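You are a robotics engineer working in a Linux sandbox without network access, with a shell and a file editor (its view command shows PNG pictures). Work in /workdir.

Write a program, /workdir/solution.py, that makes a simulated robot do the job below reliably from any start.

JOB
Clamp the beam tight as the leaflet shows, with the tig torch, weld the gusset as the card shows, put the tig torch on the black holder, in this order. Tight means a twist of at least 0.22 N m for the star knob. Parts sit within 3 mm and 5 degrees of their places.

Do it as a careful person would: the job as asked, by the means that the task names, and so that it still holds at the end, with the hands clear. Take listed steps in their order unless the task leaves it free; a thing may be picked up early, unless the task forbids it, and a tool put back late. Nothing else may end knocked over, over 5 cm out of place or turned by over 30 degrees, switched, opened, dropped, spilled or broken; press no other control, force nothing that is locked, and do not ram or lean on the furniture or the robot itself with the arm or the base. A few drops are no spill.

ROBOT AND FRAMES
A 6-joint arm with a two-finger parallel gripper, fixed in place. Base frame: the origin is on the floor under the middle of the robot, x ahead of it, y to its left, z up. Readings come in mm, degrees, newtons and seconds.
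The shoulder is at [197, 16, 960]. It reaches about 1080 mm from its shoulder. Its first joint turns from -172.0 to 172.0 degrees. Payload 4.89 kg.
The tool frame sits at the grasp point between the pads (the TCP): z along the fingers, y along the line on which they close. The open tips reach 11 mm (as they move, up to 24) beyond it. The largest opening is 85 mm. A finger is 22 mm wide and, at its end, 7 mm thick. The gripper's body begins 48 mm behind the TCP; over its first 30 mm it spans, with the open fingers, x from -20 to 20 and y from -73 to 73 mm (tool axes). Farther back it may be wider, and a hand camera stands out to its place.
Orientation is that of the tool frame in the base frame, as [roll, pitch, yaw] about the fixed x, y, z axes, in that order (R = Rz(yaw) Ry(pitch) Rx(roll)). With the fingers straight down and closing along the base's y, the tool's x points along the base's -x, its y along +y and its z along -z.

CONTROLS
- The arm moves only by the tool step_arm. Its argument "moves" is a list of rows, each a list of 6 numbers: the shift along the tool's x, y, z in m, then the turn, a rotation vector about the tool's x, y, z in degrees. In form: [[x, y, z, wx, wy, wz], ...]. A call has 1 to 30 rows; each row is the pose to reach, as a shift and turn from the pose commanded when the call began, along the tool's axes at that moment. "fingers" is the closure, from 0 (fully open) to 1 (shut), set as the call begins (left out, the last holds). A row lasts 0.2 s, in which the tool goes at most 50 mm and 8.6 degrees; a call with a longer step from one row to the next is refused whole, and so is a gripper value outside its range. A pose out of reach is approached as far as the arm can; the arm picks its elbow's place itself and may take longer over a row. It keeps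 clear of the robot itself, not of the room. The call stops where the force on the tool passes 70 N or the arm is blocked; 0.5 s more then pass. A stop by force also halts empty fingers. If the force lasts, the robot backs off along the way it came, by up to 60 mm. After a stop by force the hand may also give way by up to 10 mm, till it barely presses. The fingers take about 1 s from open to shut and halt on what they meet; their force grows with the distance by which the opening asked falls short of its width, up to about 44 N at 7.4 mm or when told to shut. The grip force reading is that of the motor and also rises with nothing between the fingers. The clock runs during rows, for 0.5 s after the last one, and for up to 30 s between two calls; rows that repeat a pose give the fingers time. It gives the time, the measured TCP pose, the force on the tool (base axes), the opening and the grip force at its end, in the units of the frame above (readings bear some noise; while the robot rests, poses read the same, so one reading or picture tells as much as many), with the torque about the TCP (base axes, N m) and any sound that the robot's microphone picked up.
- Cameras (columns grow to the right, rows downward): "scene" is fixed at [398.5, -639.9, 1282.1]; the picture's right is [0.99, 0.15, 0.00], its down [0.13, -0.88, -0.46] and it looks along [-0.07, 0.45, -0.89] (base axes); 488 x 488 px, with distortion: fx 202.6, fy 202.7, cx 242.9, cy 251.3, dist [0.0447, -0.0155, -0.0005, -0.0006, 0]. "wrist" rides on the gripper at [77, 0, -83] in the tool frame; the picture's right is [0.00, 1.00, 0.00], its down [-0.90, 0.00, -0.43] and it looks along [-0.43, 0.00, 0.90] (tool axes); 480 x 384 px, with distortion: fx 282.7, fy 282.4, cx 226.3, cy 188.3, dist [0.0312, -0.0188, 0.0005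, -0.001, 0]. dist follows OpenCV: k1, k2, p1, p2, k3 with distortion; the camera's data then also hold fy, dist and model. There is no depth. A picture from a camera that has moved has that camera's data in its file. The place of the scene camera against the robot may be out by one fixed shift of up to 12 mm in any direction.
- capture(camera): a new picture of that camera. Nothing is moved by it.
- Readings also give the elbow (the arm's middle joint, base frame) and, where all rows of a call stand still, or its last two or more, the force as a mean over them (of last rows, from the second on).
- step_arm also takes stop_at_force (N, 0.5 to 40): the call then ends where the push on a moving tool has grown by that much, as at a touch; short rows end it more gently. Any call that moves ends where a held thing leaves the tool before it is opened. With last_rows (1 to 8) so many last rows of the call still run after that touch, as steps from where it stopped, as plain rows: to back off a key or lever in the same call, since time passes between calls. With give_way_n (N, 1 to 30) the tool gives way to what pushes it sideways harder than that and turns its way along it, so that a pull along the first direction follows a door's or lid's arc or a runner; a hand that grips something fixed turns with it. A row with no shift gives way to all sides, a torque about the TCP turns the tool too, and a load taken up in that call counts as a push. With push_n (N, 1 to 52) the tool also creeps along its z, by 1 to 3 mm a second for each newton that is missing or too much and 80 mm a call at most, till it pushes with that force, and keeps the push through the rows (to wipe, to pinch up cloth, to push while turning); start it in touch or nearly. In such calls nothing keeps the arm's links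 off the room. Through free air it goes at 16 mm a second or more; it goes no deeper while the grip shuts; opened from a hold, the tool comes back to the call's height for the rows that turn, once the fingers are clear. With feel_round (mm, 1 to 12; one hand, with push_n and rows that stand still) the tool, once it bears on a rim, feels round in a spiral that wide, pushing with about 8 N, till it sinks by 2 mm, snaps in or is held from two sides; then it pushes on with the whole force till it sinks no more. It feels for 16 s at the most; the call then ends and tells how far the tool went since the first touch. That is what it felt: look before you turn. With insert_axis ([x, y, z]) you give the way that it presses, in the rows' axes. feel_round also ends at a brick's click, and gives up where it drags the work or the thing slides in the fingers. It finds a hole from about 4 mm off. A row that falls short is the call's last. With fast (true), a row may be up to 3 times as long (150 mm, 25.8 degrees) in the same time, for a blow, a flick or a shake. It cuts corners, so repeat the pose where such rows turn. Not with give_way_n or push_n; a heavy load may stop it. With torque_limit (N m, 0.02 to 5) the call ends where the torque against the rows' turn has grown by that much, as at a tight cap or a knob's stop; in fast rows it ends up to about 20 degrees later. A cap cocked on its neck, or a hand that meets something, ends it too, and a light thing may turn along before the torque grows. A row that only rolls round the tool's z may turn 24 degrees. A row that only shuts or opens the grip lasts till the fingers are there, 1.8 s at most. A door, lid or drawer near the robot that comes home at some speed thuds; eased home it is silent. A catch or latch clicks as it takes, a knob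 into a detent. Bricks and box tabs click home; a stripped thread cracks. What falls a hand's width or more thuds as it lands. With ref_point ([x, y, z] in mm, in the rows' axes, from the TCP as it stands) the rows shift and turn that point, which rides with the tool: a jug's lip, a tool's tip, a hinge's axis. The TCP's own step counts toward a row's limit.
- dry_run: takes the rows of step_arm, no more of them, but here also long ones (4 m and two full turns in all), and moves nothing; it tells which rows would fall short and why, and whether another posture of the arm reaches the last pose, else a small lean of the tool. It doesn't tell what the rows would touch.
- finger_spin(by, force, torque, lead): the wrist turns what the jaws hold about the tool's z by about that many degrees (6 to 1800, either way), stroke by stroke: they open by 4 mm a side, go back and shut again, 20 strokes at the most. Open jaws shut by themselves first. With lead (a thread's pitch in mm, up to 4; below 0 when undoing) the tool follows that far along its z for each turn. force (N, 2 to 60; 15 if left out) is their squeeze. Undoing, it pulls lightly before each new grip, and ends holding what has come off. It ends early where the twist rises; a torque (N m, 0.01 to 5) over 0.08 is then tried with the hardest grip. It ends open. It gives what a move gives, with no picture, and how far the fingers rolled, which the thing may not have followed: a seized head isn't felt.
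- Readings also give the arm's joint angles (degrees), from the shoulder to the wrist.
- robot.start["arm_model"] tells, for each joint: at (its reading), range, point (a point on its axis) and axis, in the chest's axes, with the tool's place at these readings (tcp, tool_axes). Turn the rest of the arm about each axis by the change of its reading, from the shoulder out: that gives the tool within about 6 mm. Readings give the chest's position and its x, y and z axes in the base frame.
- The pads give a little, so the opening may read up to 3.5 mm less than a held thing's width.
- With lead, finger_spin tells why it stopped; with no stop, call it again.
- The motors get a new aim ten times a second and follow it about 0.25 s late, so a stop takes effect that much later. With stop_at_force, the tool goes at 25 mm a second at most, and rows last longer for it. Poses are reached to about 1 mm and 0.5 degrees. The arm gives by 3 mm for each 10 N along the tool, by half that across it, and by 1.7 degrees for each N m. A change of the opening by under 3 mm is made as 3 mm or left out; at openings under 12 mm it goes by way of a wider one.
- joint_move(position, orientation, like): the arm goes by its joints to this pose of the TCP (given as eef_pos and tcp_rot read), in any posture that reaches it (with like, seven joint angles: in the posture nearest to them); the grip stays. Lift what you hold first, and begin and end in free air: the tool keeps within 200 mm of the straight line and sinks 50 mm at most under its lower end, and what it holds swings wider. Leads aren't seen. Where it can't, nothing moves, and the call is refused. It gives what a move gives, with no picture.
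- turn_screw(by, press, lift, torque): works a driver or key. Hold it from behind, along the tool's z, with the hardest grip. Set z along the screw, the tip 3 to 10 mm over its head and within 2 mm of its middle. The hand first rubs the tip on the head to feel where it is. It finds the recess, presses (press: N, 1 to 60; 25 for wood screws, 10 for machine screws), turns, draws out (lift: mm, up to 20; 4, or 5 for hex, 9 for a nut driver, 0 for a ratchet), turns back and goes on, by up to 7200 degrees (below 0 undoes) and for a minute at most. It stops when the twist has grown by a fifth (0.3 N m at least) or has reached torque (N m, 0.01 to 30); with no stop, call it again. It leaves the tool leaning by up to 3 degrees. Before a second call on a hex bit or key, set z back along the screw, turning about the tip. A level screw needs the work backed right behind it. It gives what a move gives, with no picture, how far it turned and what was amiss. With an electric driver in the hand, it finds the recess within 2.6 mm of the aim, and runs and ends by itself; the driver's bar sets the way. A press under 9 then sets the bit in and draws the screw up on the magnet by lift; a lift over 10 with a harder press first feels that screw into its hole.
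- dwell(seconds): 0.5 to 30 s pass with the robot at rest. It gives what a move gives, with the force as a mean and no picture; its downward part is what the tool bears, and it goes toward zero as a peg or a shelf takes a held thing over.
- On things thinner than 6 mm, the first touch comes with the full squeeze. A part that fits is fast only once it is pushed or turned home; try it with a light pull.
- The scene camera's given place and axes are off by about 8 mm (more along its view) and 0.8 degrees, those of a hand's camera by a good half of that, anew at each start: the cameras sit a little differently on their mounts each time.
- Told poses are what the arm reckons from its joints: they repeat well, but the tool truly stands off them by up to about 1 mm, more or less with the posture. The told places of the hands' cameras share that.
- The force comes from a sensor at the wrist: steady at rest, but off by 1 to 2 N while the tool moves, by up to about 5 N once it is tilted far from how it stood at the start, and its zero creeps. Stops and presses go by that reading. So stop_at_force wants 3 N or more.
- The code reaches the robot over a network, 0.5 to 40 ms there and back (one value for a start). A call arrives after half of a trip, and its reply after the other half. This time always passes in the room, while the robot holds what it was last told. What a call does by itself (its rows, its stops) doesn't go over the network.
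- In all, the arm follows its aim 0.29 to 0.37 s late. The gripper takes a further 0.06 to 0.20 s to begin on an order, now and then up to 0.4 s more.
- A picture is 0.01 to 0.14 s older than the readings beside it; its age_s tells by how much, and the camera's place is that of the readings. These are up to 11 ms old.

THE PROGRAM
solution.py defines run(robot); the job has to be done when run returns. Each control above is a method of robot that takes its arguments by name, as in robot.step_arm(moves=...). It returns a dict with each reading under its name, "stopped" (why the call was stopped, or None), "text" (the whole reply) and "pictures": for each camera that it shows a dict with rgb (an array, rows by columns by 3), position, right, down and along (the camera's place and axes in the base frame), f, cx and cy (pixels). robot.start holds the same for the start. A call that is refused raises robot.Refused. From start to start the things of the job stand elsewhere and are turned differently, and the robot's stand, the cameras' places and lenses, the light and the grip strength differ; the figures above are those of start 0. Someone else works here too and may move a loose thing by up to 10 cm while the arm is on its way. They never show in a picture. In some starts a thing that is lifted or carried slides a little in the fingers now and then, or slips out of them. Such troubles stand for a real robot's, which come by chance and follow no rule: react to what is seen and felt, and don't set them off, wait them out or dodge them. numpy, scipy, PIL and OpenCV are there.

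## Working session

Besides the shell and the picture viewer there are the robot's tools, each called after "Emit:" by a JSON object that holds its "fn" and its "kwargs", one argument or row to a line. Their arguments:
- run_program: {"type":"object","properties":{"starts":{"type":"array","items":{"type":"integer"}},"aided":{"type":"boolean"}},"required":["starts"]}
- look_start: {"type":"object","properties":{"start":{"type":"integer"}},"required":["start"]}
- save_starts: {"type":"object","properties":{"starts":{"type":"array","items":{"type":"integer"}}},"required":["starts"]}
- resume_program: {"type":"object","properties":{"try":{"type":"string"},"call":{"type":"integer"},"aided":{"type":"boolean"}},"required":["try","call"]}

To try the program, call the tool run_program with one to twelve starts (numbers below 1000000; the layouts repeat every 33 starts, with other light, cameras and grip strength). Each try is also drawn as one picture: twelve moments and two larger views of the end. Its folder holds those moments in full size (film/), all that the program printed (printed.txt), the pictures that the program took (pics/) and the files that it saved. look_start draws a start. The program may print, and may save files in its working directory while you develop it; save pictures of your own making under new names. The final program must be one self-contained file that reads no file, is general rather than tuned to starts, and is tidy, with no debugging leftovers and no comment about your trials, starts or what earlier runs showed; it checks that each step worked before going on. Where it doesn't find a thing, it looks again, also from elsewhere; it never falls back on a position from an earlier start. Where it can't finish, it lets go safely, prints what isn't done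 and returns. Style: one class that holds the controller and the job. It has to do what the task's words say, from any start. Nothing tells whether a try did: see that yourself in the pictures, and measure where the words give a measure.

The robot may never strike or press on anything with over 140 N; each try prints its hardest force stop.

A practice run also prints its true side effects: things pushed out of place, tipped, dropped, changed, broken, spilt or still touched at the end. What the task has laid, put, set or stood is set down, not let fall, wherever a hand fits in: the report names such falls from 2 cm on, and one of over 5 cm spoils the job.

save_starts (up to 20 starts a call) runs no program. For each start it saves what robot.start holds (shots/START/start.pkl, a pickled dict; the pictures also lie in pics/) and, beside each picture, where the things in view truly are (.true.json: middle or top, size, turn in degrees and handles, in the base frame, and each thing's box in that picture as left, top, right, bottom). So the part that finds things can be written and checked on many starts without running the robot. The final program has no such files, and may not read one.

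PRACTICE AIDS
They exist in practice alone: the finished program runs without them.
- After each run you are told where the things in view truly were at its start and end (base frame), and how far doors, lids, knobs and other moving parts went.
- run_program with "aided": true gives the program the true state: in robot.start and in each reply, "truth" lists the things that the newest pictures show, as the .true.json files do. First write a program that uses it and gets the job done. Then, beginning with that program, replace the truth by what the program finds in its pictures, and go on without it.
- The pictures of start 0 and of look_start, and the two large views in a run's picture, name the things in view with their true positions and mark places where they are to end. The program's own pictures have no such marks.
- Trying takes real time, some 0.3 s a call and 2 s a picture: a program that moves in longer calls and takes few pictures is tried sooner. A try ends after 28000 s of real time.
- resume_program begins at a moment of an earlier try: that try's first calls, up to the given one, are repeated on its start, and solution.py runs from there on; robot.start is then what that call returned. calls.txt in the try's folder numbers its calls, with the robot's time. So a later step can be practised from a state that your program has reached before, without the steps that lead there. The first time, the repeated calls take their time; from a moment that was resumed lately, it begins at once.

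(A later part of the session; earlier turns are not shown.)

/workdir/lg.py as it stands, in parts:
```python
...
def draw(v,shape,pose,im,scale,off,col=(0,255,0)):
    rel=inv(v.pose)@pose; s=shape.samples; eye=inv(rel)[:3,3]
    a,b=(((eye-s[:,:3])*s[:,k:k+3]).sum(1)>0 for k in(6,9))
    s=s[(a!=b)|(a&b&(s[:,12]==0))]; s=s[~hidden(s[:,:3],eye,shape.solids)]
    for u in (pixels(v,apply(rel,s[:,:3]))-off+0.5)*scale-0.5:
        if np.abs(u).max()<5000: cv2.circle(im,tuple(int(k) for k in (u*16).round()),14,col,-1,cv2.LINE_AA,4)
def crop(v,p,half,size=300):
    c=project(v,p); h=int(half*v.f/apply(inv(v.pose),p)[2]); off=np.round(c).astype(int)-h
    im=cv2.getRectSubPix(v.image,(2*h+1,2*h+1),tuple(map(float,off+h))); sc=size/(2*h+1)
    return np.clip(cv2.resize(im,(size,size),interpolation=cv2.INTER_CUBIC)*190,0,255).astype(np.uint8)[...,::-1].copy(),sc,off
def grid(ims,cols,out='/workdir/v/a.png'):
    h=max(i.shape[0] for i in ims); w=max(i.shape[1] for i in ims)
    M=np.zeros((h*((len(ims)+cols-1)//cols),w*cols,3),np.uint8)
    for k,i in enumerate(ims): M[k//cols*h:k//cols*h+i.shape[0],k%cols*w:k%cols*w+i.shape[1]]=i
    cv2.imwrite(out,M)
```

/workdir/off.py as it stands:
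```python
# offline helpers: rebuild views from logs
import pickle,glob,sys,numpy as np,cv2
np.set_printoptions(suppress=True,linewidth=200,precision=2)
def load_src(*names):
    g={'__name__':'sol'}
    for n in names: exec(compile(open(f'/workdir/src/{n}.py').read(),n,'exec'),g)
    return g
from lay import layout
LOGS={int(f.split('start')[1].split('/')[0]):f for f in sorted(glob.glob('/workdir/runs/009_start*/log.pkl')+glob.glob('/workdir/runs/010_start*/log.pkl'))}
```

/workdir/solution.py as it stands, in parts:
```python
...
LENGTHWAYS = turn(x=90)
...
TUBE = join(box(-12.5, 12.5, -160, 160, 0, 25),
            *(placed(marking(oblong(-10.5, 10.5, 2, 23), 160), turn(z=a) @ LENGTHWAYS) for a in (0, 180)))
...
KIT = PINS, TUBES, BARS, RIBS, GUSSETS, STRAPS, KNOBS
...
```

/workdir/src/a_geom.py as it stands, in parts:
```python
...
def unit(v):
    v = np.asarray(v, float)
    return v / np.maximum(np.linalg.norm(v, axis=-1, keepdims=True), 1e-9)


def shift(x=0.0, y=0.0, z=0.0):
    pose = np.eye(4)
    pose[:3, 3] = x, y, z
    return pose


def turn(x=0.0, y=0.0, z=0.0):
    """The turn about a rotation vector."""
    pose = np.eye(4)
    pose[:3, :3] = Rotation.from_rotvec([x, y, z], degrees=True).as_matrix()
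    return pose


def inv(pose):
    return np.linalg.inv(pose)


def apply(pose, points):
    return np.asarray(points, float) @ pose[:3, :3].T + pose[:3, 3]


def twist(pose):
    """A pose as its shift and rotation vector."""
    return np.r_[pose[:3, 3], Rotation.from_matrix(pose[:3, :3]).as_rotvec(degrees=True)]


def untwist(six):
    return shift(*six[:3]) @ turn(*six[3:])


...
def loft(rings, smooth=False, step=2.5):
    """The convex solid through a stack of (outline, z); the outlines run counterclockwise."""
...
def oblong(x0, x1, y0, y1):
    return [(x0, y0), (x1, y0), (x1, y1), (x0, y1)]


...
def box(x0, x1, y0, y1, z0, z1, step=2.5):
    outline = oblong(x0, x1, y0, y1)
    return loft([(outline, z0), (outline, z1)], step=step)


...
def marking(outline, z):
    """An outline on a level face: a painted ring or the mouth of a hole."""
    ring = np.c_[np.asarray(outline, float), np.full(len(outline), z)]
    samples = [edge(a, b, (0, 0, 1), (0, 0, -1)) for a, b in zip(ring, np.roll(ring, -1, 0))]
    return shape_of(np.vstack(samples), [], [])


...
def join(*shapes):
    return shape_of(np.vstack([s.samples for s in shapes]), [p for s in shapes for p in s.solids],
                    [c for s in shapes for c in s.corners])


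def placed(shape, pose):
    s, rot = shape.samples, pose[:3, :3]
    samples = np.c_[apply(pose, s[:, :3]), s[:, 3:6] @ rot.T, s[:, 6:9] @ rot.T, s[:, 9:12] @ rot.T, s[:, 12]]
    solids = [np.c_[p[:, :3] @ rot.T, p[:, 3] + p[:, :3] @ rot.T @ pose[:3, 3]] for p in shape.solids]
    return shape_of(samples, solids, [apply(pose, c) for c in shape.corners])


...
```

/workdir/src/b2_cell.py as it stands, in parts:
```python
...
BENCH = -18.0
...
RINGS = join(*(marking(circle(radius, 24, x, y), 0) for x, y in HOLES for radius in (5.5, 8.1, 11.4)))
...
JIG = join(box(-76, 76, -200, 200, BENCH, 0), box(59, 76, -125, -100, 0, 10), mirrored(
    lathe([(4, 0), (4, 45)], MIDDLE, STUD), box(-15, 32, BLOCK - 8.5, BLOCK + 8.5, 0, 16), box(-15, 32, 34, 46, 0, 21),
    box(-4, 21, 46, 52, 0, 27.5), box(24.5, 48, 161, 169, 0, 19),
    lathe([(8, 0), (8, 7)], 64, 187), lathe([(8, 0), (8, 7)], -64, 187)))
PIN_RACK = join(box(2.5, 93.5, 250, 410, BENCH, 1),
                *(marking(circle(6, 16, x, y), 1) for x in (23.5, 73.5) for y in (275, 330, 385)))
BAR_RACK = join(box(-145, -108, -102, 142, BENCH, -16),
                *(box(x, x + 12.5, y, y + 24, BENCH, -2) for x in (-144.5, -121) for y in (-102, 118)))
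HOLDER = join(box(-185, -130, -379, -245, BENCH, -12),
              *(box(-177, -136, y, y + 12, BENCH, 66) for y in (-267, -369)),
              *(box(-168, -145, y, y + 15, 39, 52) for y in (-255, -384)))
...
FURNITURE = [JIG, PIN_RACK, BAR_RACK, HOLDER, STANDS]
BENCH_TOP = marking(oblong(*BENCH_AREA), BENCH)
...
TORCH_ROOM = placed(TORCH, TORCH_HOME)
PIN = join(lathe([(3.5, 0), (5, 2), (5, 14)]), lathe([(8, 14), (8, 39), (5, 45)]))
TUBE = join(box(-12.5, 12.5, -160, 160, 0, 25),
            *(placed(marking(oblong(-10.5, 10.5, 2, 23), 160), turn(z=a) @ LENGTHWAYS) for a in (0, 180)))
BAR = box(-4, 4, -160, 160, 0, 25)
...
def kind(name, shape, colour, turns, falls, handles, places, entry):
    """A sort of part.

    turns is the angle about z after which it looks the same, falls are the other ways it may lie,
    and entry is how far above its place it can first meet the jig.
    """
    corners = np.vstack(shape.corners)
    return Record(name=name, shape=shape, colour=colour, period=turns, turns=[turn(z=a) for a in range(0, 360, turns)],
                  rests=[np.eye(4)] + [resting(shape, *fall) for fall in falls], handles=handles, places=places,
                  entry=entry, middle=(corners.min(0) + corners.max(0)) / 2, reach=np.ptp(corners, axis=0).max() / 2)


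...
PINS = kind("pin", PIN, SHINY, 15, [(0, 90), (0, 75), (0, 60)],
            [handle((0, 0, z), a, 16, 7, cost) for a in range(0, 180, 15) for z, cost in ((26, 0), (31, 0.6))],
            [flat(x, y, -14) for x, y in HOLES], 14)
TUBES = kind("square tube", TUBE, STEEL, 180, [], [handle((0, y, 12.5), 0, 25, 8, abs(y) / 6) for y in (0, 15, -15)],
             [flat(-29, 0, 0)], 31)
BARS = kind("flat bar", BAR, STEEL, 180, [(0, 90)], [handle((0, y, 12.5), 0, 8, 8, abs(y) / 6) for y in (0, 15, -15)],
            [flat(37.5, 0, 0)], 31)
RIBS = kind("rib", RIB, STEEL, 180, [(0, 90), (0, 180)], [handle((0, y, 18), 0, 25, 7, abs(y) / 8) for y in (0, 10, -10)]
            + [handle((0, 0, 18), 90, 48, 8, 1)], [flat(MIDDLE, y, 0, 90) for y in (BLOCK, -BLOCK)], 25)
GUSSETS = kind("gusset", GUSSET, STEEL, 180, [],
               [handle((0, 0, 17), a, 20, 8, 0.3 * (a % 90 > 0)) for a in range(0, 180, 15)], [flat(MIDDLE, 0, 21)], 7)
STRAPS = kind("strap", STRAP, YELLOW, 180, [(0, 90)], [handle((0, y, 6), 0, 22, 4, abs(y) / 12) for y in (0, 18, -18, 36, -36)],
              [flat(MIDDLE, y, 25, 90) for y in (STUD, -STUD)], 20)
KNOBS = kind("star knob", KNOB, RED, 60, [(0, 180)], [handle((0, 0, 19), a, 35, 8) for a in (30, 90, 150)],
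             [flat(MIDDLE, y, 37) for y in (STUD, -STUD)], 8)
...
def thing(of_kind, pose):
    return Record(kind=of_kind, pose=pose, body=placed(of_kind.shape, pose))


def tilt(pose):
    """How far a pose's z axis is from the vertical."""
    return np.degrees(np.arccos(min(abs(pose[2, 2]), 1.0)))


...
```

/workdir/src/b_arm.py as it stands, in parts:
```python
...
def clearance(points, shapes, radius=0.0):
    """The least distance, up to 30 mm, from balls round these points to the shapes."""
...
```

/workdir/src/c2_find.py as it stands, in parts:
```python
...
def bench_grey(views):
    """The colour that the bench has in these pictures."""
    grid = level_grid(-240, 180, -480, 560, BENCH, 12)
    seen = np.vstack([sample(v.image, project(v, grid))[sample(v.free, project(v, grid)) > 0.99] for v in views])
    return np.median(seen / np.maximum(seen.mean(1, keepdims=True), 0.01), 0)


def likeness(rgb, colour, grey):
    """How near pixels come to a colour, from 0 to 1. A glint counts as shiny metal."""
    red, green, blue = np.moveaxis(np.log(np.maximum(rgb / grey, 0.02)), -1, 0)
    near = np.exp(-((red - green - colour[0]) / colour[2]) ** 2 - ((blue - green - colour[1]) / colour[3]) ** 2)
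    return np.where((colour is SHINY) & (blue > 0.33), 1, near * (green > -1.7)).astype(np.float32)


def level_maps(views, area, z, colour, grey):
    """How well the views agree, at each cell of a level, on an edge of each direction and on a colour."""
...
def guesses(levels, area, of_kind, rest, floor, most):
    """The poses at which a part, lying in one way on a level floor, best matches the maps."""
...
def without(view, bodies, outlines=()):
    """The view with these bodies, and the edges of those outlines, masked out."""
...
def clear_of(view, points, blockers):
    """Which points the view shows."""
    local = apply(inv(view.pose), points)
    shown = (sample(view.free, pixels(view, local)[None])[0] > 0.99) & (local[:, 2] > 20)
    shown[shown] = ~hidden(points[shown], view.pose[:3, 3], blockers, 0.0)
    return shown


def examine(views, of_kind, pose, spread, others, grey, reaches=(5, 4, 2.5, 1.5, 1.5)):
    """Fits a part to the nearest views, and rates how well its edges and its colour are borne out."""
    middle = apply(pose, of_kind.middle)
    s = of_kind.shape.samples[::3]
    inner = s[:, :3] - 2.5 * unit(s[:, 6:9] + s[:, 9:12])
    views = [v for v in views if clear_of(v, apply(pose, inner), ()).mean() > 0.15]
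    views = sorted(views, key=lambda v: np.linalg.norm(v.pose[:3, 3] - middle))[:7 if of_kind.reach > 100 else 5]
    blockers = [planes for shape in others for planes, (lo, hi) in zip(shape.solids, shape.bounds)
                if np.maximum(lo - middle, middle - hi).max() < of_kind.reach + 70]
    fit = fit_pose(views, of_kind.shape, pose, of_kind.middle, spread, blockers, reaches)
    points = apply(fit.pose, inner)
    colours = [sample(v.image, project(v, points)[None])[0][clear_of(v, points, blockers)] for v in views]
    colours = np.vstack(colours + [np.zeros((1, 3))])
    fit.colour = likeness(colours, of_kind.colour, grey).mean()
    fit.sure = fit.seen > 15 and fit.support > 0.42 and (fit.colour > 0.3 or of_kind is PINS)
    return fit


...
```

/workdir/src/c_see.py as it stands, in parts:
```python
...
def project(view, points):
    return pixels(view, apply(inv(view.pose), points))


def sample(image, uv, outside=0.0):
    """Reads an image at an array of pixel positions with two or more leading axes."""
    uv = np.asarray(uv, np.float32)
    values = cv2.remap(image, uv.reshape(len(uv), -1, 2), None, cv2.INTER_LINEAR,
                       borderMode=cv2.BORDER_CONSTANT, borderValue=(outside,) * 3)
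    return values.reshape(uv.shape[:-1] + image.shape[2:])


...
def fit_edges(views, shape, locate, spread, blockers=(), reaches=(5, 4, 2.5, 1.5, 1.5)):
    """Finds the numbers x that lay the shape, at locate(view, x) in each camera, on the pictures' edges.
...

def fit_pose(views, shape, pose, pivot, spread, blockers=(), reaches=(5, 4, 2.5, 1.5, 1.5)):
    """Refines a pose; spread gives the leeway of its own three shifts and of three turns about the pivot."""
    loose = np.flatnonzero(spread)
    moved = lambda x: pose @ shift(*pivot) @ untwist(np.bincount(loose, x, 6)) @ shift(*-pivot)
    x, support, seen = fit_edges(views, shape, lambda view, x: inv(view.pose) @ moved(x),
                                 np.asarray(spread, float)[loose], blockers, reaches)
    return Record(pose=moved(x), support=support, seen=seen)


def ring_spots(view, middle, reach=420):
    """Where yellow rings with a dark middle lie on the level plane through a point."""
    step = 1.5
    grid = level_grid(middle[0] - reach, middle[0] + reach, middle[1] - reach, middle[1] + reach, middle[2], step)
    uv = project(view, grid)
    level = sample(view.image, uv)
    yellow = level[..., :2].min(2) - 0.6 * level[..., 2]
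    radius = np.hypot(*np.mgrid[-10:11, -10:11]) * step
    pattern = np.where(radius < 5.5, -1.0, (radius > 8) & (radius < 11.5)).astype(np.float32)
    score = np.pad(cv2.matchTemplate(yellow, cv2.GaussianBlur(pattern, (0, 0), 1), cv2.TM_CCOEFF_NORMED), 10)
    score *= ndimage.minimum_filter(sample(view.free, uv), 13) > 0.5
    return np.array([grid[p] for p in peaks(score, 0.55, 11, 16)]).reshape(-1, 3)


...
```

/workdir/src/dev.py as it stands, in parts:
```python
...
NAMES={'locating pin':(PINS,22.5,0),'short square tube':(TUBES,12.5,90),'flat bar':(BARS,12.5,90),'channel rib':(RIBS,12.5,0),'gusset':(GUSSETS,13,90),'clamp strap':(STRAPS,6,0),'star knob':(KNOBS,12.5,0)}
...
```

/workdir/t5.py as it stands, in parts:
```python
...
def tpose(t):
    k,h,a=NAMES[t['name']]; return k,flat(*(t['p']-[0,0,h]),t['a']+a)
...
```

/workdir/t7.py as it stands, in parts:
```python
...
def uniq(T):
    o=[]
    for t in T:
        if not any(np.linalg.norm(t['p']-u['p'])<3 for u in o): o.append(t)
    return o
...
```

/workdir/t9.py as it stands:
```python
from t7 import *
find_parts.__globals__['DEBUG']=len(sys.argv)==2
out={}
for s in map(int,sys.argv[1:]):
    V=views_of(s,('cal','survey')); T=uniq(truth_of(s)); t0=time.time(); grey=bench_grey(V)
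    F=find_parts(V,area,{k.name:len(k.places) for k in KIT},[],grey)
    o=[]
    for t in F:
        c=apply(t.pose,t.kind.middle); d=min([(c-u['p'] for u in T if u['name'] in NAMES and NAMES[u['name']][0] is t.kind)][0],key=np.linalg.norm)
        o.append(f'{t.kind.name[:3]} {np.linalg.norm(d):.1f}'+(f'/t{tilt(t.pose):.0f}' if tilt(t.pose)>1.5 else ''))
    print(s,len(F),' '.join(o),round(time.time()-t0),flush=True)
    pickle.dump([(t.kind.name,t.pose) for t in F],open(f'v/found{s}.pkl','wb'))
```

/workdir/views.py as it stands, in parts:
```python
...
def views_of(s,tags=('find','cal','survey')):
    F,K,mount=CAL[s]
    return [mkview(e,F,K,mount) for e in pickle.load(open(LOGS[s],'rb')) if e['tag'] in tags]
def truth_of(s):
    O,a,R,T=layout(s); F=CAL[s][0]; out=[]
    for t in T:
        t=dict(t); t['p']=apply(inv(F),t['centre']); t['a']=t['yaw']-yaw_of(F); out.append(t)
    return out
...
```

View /workdir/v/a.png

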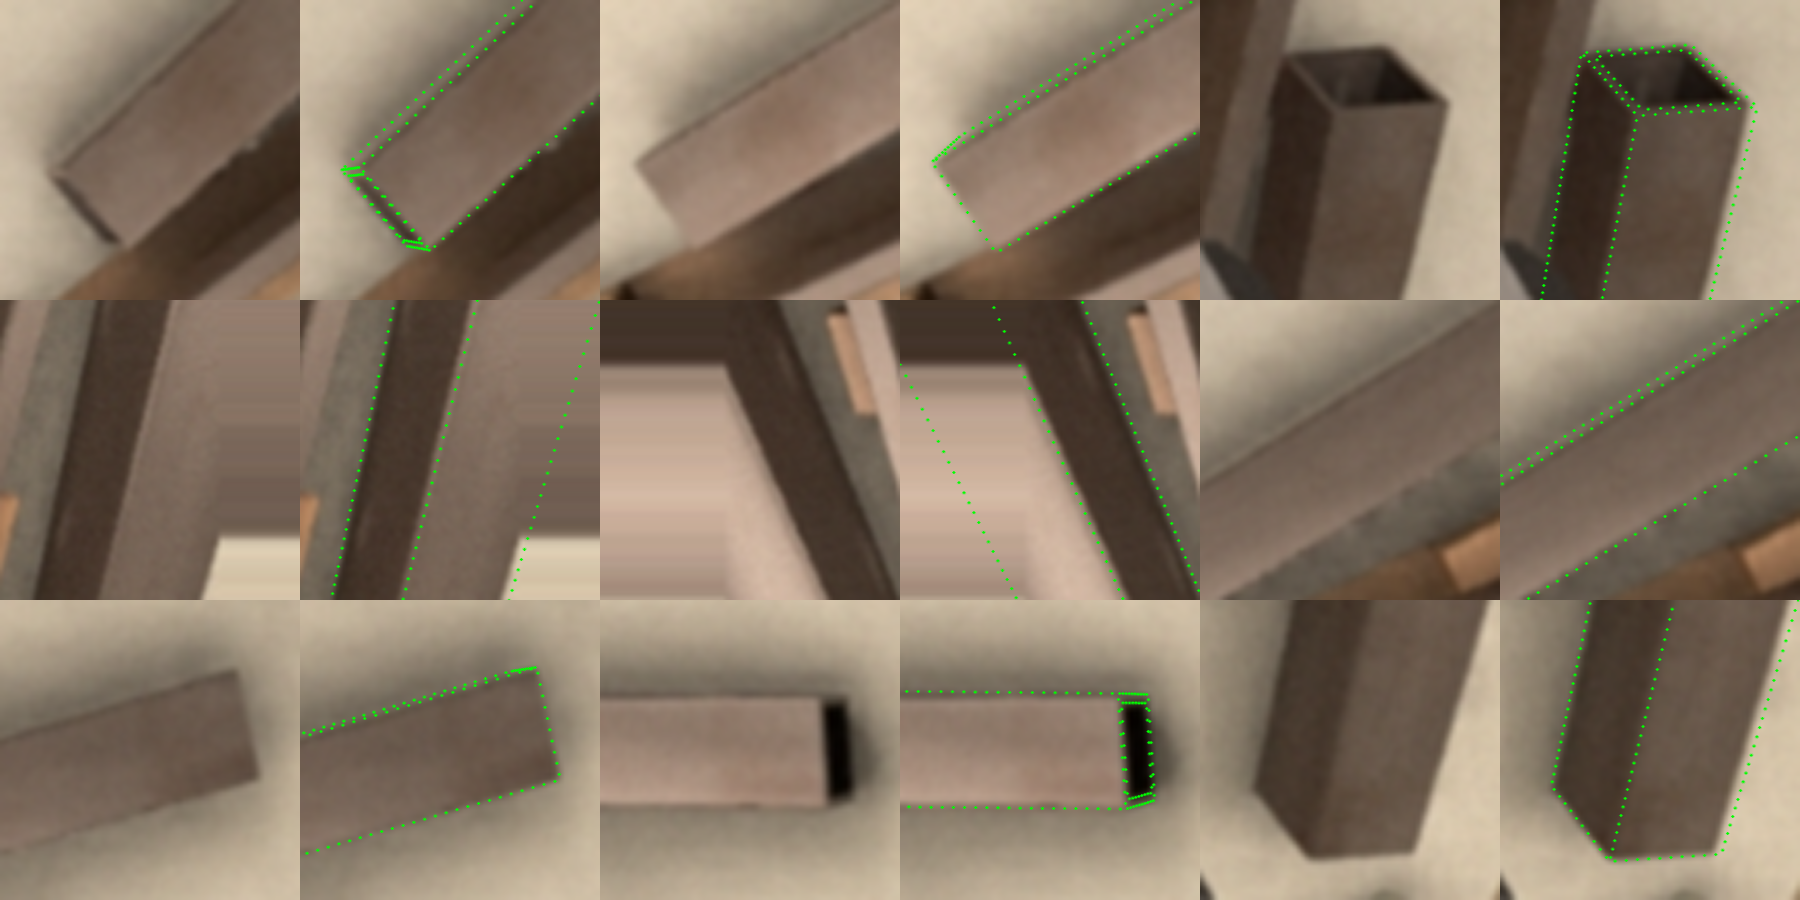

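```bash
cd /workdir && cat > t11.py <<'EOF'
from t7 import *
def tube(c,smooth):
    sec=[(-12.5+c,0),(12.5-c,0),(12.5,c),(12.5,25-c),(12.5-c,25),(-12.5+c,25),(-12.5,25-c),(-12.5,c)]
    return join(placed(loft([(sec,-160),(sec,160)],smooth=smooth),LENGTHWAYS),*(placed(marking(oblong(-10.5, 10.5, 2, 23), 160), turn(z=a) @ LENGTHWAYS) for a in (0, 180)))
for s in (2,0,10,11,13,17):
    V=views_of(s,('cal','survey')); T=uniq(truth_of(s)); g=bench_grey(V)
    t=[t for t in T if t['name']=='short square tube'][0]; k,P=tpose(t)
    o=[]
    for c,sm in ((0,0),(0.6,0),(1.2,0),(1.8,0),(1.2,1)):
        k2=Record(**vars(k)); k2.shape=tube(c,sm) if c else TUBE
        f=examine(V,k2,P,[3,3,2,.3,2,1],(),g); f0=examine(V,k2,P,[3,3,0,0,0,1],(),g)
        o.append(f'{c}: {f0.support:.2f} {f.support:.2f} roll {twist(inv(P)@f.pose)[4]:.1f} z {twist(inv(P)@f.pose)[2]:.1f}')
    print(s,' | '.join(o))
EOF
python3 t11.py
```

```text
2 0: 0.57 0.63 roll -3.1 z 1.0 | 0.6: 0.58 0.62 roll -3.7 z -0.2 | 1.2: 0.63 0.67 roll -2.9 z 0.3 | 1.8: 0.58 0.67 roll -3.4 z 0.2 | 1.2: 0.63 0.76 roll -4.4 z 0.4
0 0: 0.51 0.54 roll 1.6 z 0.8 | 0.6: 0.53 0.55 roll 0.8 z 0.9 | 1.2: 0.54 0.60 roll -1.0 z 1.4 | 1.8: 0.51 0.60 roll -2.4 z 1.4 | 1.2: 0.58 0.64 roll -1.7 z 1.4
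10 0: 0.59 0.66 roll -1.7 z 1.3 | 0.6: 0.59 0.64 roll -1.3 z 1.1 | 1.2: 0.57 0.63 roll -1.0 z 1.2 | 1.8: 0.53 0.59 roll -1.8 z 1.3 | 1.2: 0.60 0.68 roll -1.7 z 1.3
11 0: 0.58 0.65 roll 3.0 z 1.4 | 0.6: 0.58 0.64 roll 2.5 z 1.0 | 1.2: 0.63 0.67 roll -0.2 z 1.0 | 1.8: 0.59 0.63 roll -2.0 z 1.2 | 1.2: 0.65 0.70 roll 1.6 z 0.7
13 0: 0.65 0.67 roll -3.0 z 0.9 | 0.6: 0.63 0.65 roll -3.0 z 1.0 | 1.2: 0.62 0.65 roll -2.1 z 1.0 | 1.8: 0.61 0.60 roll -0.2 z 0.8 | 1.2: 0.66 0.65 roll 0.2 z 1.1
17 0: 0.52 0.67 roll 2.2 z 1.9 | 0.6: 0.58 0.69 roll 1.2 z 1.4 | 1.2: 0.66 0.74 roll -0.3 z 1.3 | 1.8: 0.60 0.73 roll -2.0 z 1.8 | 1.2: 0.68 0.80 roll 0.0 z 1.3
```

```bash
cd /workdir && python3 - <<'EOF'
import re
p='src/c_see.py'; s=open(p).read()
old=s[s.index('def fit_pose('):s.index('def ring_spots(')]
new='''def fit_pose(views, shape, pose, axes, spread, blockers=(), reaches=(5, 4, 2.5, 1.5, 1.5)):
    """Refines a pose; spread gives the leeway of three shifts along the axes and three turns about them."""
    loose, rest = np.flatnonzero(spread), inv(axes) @ pose
    moved = lambda x: axes @ untwist(np.bincount(loose, x, 6)) @ rest
    x, support, seen = fit_edges(views, shape, lambda view, x: inv(view.pose) @ moved(x),
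                                 np.asarray(spread, float)[loose], blockers, reaches)
    return Record(pose=moved(x), support=support, seen=seen)


'''
s=s.replace(old,new); open(p,'w').write(s)

p='src/b2_cell.py'; s=open(p).read()
s=s.replace('''TUBE = join(box(-12.5, 12.5, -160, 160, 0, 25),
''','''SECTION = [(-11.3, 0), (11.3, 0), (12.5, 1.2), (12.5, 23.8), (11.3, 25), (-11.3, 25), (-12.5, 23.8), (-12.5, 1.2)]
TUBE = join(placed(loft([(SECTION, -160), (SECTION, 160)]), LENGTHWAYS),
''')
open(p,'w').write(s)

p='src/c2_find.py'; s=open(p).read()
s=s[:s.index('def examine(')]+'''def examine(views, of_kind, pose, spread, others, grey, axes=None, reaches=(5, 4, 2.5, 1.5, 1.5)):
    """Fits a part to the nearest views, and rates how well its edges and its colour are borne out."""
    middle = apply(pose, of_kind.middle)
    views = [v for v in views if clear_of(v, apply(pose, of_kind.inner), ()).mean() > 0.15]
    views = sorted(views, key=lambda v: np.linalg.norm(v.pose[:3, 3] - middle))[:7 if of_kind.reach > 100 else 5]
    blockers = [planes for shape in others for planes, (lo, hi) in zip(shape.solids, shape.bounds)
                if np.maximum(lo - middle, middle - hi).max() < of_kind.reach + 70]
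    fit = fit_pose(views, of_kind.shape, pose, shift(*middle) if axes is None else axes, spread, blockers, reaches)
    points = apply(fit.pose, of_kind.inner)
    colours = [sample(v.image, project(v, points)[None])[0][clear_of(v, points, blockers)] for v in views]
    fit.colour = likeness(np.vstack(colours + [np.zeros((1, 3))]), of_kind.colour, grey).mean()
    fit.sure = fit.seen > 15 and fit.support > 0.42 and (fit.colour > 0.3 or of_kind is PINS)
    return fit


def leeway(of_kind, pose, rise=0.0, rock=0.0):
    """How far a part may be off a pose: three shifts and three turns."""
    swing = min(150 / of_kind.reach, 10)
    return [3, 3, rise, rock * swing, rock * swing, 0 if of_kind is PINS and tilt(pose) < 10 else swing]


def refined(views, of_kind, pose, others, grey):
    """The fit of a part as it lies on the level, or tilted where that is clearly better."""
    level = examine(views, of_kind, pose, leeway(of_kind, pose, 1.0), others, grey)
    if level.support < 0.3:
        return level
    tilted = examine(views, of_kind, level.pose, leeway(of_kind, pose, 3.0, 1.0), others, grey)
    return tilted if tilted.support > level.support + 0.1 or 10 < tilt(pose) < 85 else level


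def overlap(part, shapes):
    """How deep a part lies in the shapes."""
    return -clearance(apply(part.pose, np.vstack([part.kind.inner, part.kind.middle])), shapes, 2.0)


def find_parts(views, area, wanted, known, grey, on_jig=False):
    """Finds up to the wanted number of each kind of part, besides the known things."""
    found, clutter = [], [HOLDER, TORCH_ROOM] + ([] if on_jig else [JIG])
    outlines = [PIN_RACK, BAR_RACK, BENCH_TOP] + ([JIG, RINGS] if on_jig else [])
    views = [without(v, [t.body for t in known] + clutter, outlines) for v in views]
    for of_kind, upright in product((STRAPS, KNOBS, GUSSETS, TUBES, BARS, RIBS, PINS), (True, False)):
        missing = wanted.get(of_kind.name, 0) - sum(t.kind is of_kind for t in found)
        if missing <= 0:
            continue
        clean = [without(v, [t.body for t in found]) for v in views]
        levels = lru_cache(None)(lambda z: level_maps(clean, area, z, of_kind.colour, grey))
        floors = [BENCH] + [BENCH + 5] * (upright and of_kind is PINS) + [0, 24] * on_jig
        options = [g for rest, floor in product(of_kind.rests[:1] if upright else of_kind.rests[1:], floors)
                   for g in guesses(levels, area, of_kind, rest, floor, missing + 2)]
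        fits = [refined(clean, of_kind, pose, (), grey)
                for _, pose in sorted(options, key=lambda g: -g[0])[:2 * missing + 6]]
        for fit in sorted(fits, key=lambda f: -f.support * (0.5 + f.colour)):
            part = thing(of_kind, fit.pose)
            good = missing and fit.sure and fit.colour > 0.3 and overlap(part, FURNITURE) < (15 if upright else 4)
            good = good and overlap(part, [t.body for t in known + found]) < 3
            if DEBUG: print('   ', of_kind.name, upright, apply(fit.pose, of_kind.middle).round(), round(tilt(fit.pose)), f'{fit.support:.2f} {fit.colour:.2f} {fit.seen:.0f}', good)
            if good:
                found.append(part)
                missing -= 1
    return found
DEBUG = False
'''
open(p,'w').write(s)

p='src/b2_cell.py'; s=open(p).read()
s=s.replace('''    corners = np.vstack(shape.corners)
    return Record(name=name''','''    corners, s = np.vstack(shape.corners), shape.samples[::3]
    return Record(name=name''')
s=s.replace('''reach=np.ptp(corners, axis=0).max() / 2)''','''reach=np.ptp(corners, axis=0).max() / 2,
                  inner=s[:, :3] - 2.5 * unit(s[:, 6:9] + s[:, 9:12]))''')
open(p,'w').write(s)
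EOF
(python3 t9.py 2 31 0 10 11 13 17 > /tmp/a.txt 2>&1 &  python3 t9.py 20 21 24 30 34 36 37 > /tmp/b.txt 2>&1; wait; cat /tmp/a.txt /tmp/b.txt)
```

```text
2 15 str 1.2 str 1.4 sta 0.6 sta 1.0 gus 0.2 squ 0.3 fla 0.4 rib 0.7 rib 0.9 pin 0.7 pin 0.5 pin 0.3 pin 0.3 pin 0.8 pin 1.5/t90 26
31 15 str 2.0 str 1.8 sta 1.3 sta 1.5 gus 1.8 squ 1.3 fla 1.6 rib 1.6 rib 1.3 pin 1.8 pin 0.9 pin 1.3 pin 1.2 pin 1.5 pin 1.4/t90 26
0 15 str 1.5 str 1.1 sta 1.4 sta 2.5 gus 1.6 squ 2.0 fla 2.0 rib 1.8 rib 2.3 pin 1.9 pin 2.2 pin 2.2 pin 1.8 pin 2.3 pin 2.8 15
10 15 str 1.1 str 1.2 sta 0.7 sta 1.6 gus 0.9 squ 1.2 fla 18.0 rib 0.7 rib 1.5 pin 1.3 pin 1.2 pin 0.5 pin 1.3 pin 0.9 pin 4.1/t90 28
11 15 str 2.1 str 1.1 sta 1.7 sta 1.5 gus 1.9 squ 1.5 fla 14.0/t3 rib 1.2 rib 1.3 pin 2.0 pin 1.2 pin 1.0 pin 1.1 pin 1.4 pin 62.7 15
13 15 str 1.4 str 1.7 sta 1.6 sta 0.8 gus 0.4 squ 1.2 fla 1.4 rib 0.8 rib 0.9 pin 0.2 pin 0.6 pin 0.8 pin 1.1 pin 1.6 pin 0.5/t90 28
17 14 str 0.7 str 0.9 sta 1.1 sta 0.8 gus 0.7 squ 1.6 fla 1.0 rib 0.5 rib 0.4 pin 0.4 pin 0.5 pin 1.0 pin 0.8 pin 0.5 27
20 14 str 1.4 str 1.0 sta 1.2 sta 1.6 gus 0.9 squ 1.0 fla 1.0 rib 0.9 rib 1.0 pin 0.9 pin 1.4 pin 1.4 pin 1.2 pin 2.2/t82 28
21 15 str 1.5 str 1.3 sta 0.7 sta 0.8 gus 1.5 squ 1.3 fla 1.4 rib 0.9 rib 1.5 pin 1.6 pin 1.5 pin 1.2 pin 1.7 pin 1.6 pin 1.4 13
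24 15 str 1.1 str 1.2 sta 0.5 sta 0.6 gus 1.0 squ 0.7 fla 1.3 rib 0.7 rib 0.8 pin 1.3 pin 1.5 pin 1.0 pin 0.9 pin 0.9 pin 2.1/t90 25
30 14 str 1.5 str 1.5 sta 1.4 sta 0.9 gus 0.7 squ 0.8 fla 1.2 rib 1.4 rib 1.4 pin 1.2 pin 1.3 pin 1.0 pin 1.5 pin 1.2/t90 27
34 15 str 1.2 str 1.5 sta 1.7 sta 0.9 gus 1.3 squ 1.6 fla 2.5 rib 1.4 rib 1.7 pin 1.3 pin 1.6 pin 1.9 pin 1.4 pin 1.3 pin 3.4/t55 25
36 13 str 0.7 str 0.5 sta 1.1 sta 0.8 gus 0.6 squ 1.7 fla 1.2 rib 0.9 rib 0.2 pin 1.4 pin 0.8 pin 0.6 pin 0.7 29
37 14 str 1.9 str 1.5 sta 0.8 sta 0.8 gus 1.5 squ 1.4 fla 0.7 rib 1.4 rib 1.0 pin 1.2 pin 1.2 pin 1.4 pin 0.7 pin 1.2 29
```

```bash
cd /workdir && cat > t12.py <<'EOF'
from t7 import *
import lg
s=int(sys.argv[1])
V=views_of(s,('cal','survey')); T=uniq(truth_of(s)); g=bench_grey(V)
F=pickle.load(open(f'v/found{s}.pkl','rb')); K={k.name:k for k in KIT}
ims=[]
for s in map(int,sys.argv[1:]):
  V=views_of(s,('cal','survey')); T=uniq(truth_of(s)); g=bench_grey(V)
  F=pickle.load(open(f'v/found{s}.pkl','rb'))
  for t in T:
    if t['name'] not in NAMES: continue
    k,P=tpose(t)
    if min(np.linalg.norm(apply(p,k.middle)-t['p']) for n,p in F if n==k.name)<3.5: continue
    f=refined(V,k,P,(),g)
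    print(s,t['name'],t['p'],t['tilt'],round(t['a']),'fit at truth',f.support,f.colour,twist(inv(P)@f.pose))
    p=t['p'] if k is not BARS else apply(P,(0,-150,12))
    VV=[v for v in V if clear_of(v,p[None],()).all()]
    VV=sorted(VV,key=lambda v:np.linalg.norm(v.pose[:3,3]-p))[:6]
    for v in (VV*6)[:6]:
        im,sc,off=lg.crop(v,p,45,220)
        for n,pp in F: lg.draw(v,K[n].shape,pp,im,sc,off)
        ims.append(im)
lg.grid(ims,6)
EOF
python3 t12.py 10 11 17 20 30 36 37
```

```text
10 locating pin [-10.8  231.77  -9.55] 90 -219 fit at truth 0.30187610610537435 0.63679767 [ 0.87  0.74 -0.62  0.    0.   -0.  ]
10 flat bar [-126.8    19.65   -1.55] 0 -90 fit at truth 0.5694166590667368 0.464557 [ 0.37  0.38  0.07  0.    0.   -0.  ]
11 locating pin [101.46 125.39 -10.98] 90 89 fit at truth 0.30445119482073574 0.770871 [1.51 0.28 0.15 0.   0.   0.  ]
11 flat bar [-38.53 217.41  -6.98] 0 177 fit at truth 0.5720747193964394 0.7538382 [-1.03 -0.4   1.06  0.    0.    0.35]
17 locating pin [-118.67   67.22    5.67] 0 95 fit at truth 0.7484007168410951 0.20243894 [ 0.58 -0.34  0.67  0.    0.   -0.  ]
20 locating pin [-93.6  215.3    3.86] 0 65 fit at truth 0.5644625740212281 0.2948921 [ 1.24 -0.45 -0.38  0.    0.    0.  ]
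30 locating pin [127.02 348.57   4.04] 0 73 fit at truth 0.5678823999754768 0.2610975 [ 0.97  0.11 -0.03  0.    0.   -0.  ]
36 locating pin [125.53 326.33   4.37] 0 -54 fit at truth 0.5739523790651765 0.2605802 [-0.39 -0.09  0.1   0.    0.   -0.  ]
36 locating pin [ 22.99 329.76  10.37] 0 134 fit at truth 0.5604449381629447 0.17097172 [ 0.09 -0.25 -0.29  0.    0.   -0.  ]
37 locating pin [114.88 193.82  -9.26] 90 86 fit at truth 0.2541300017668588 0.7374813 [-0.22 -1.02  1.15  0.    0.    0.  ]
```

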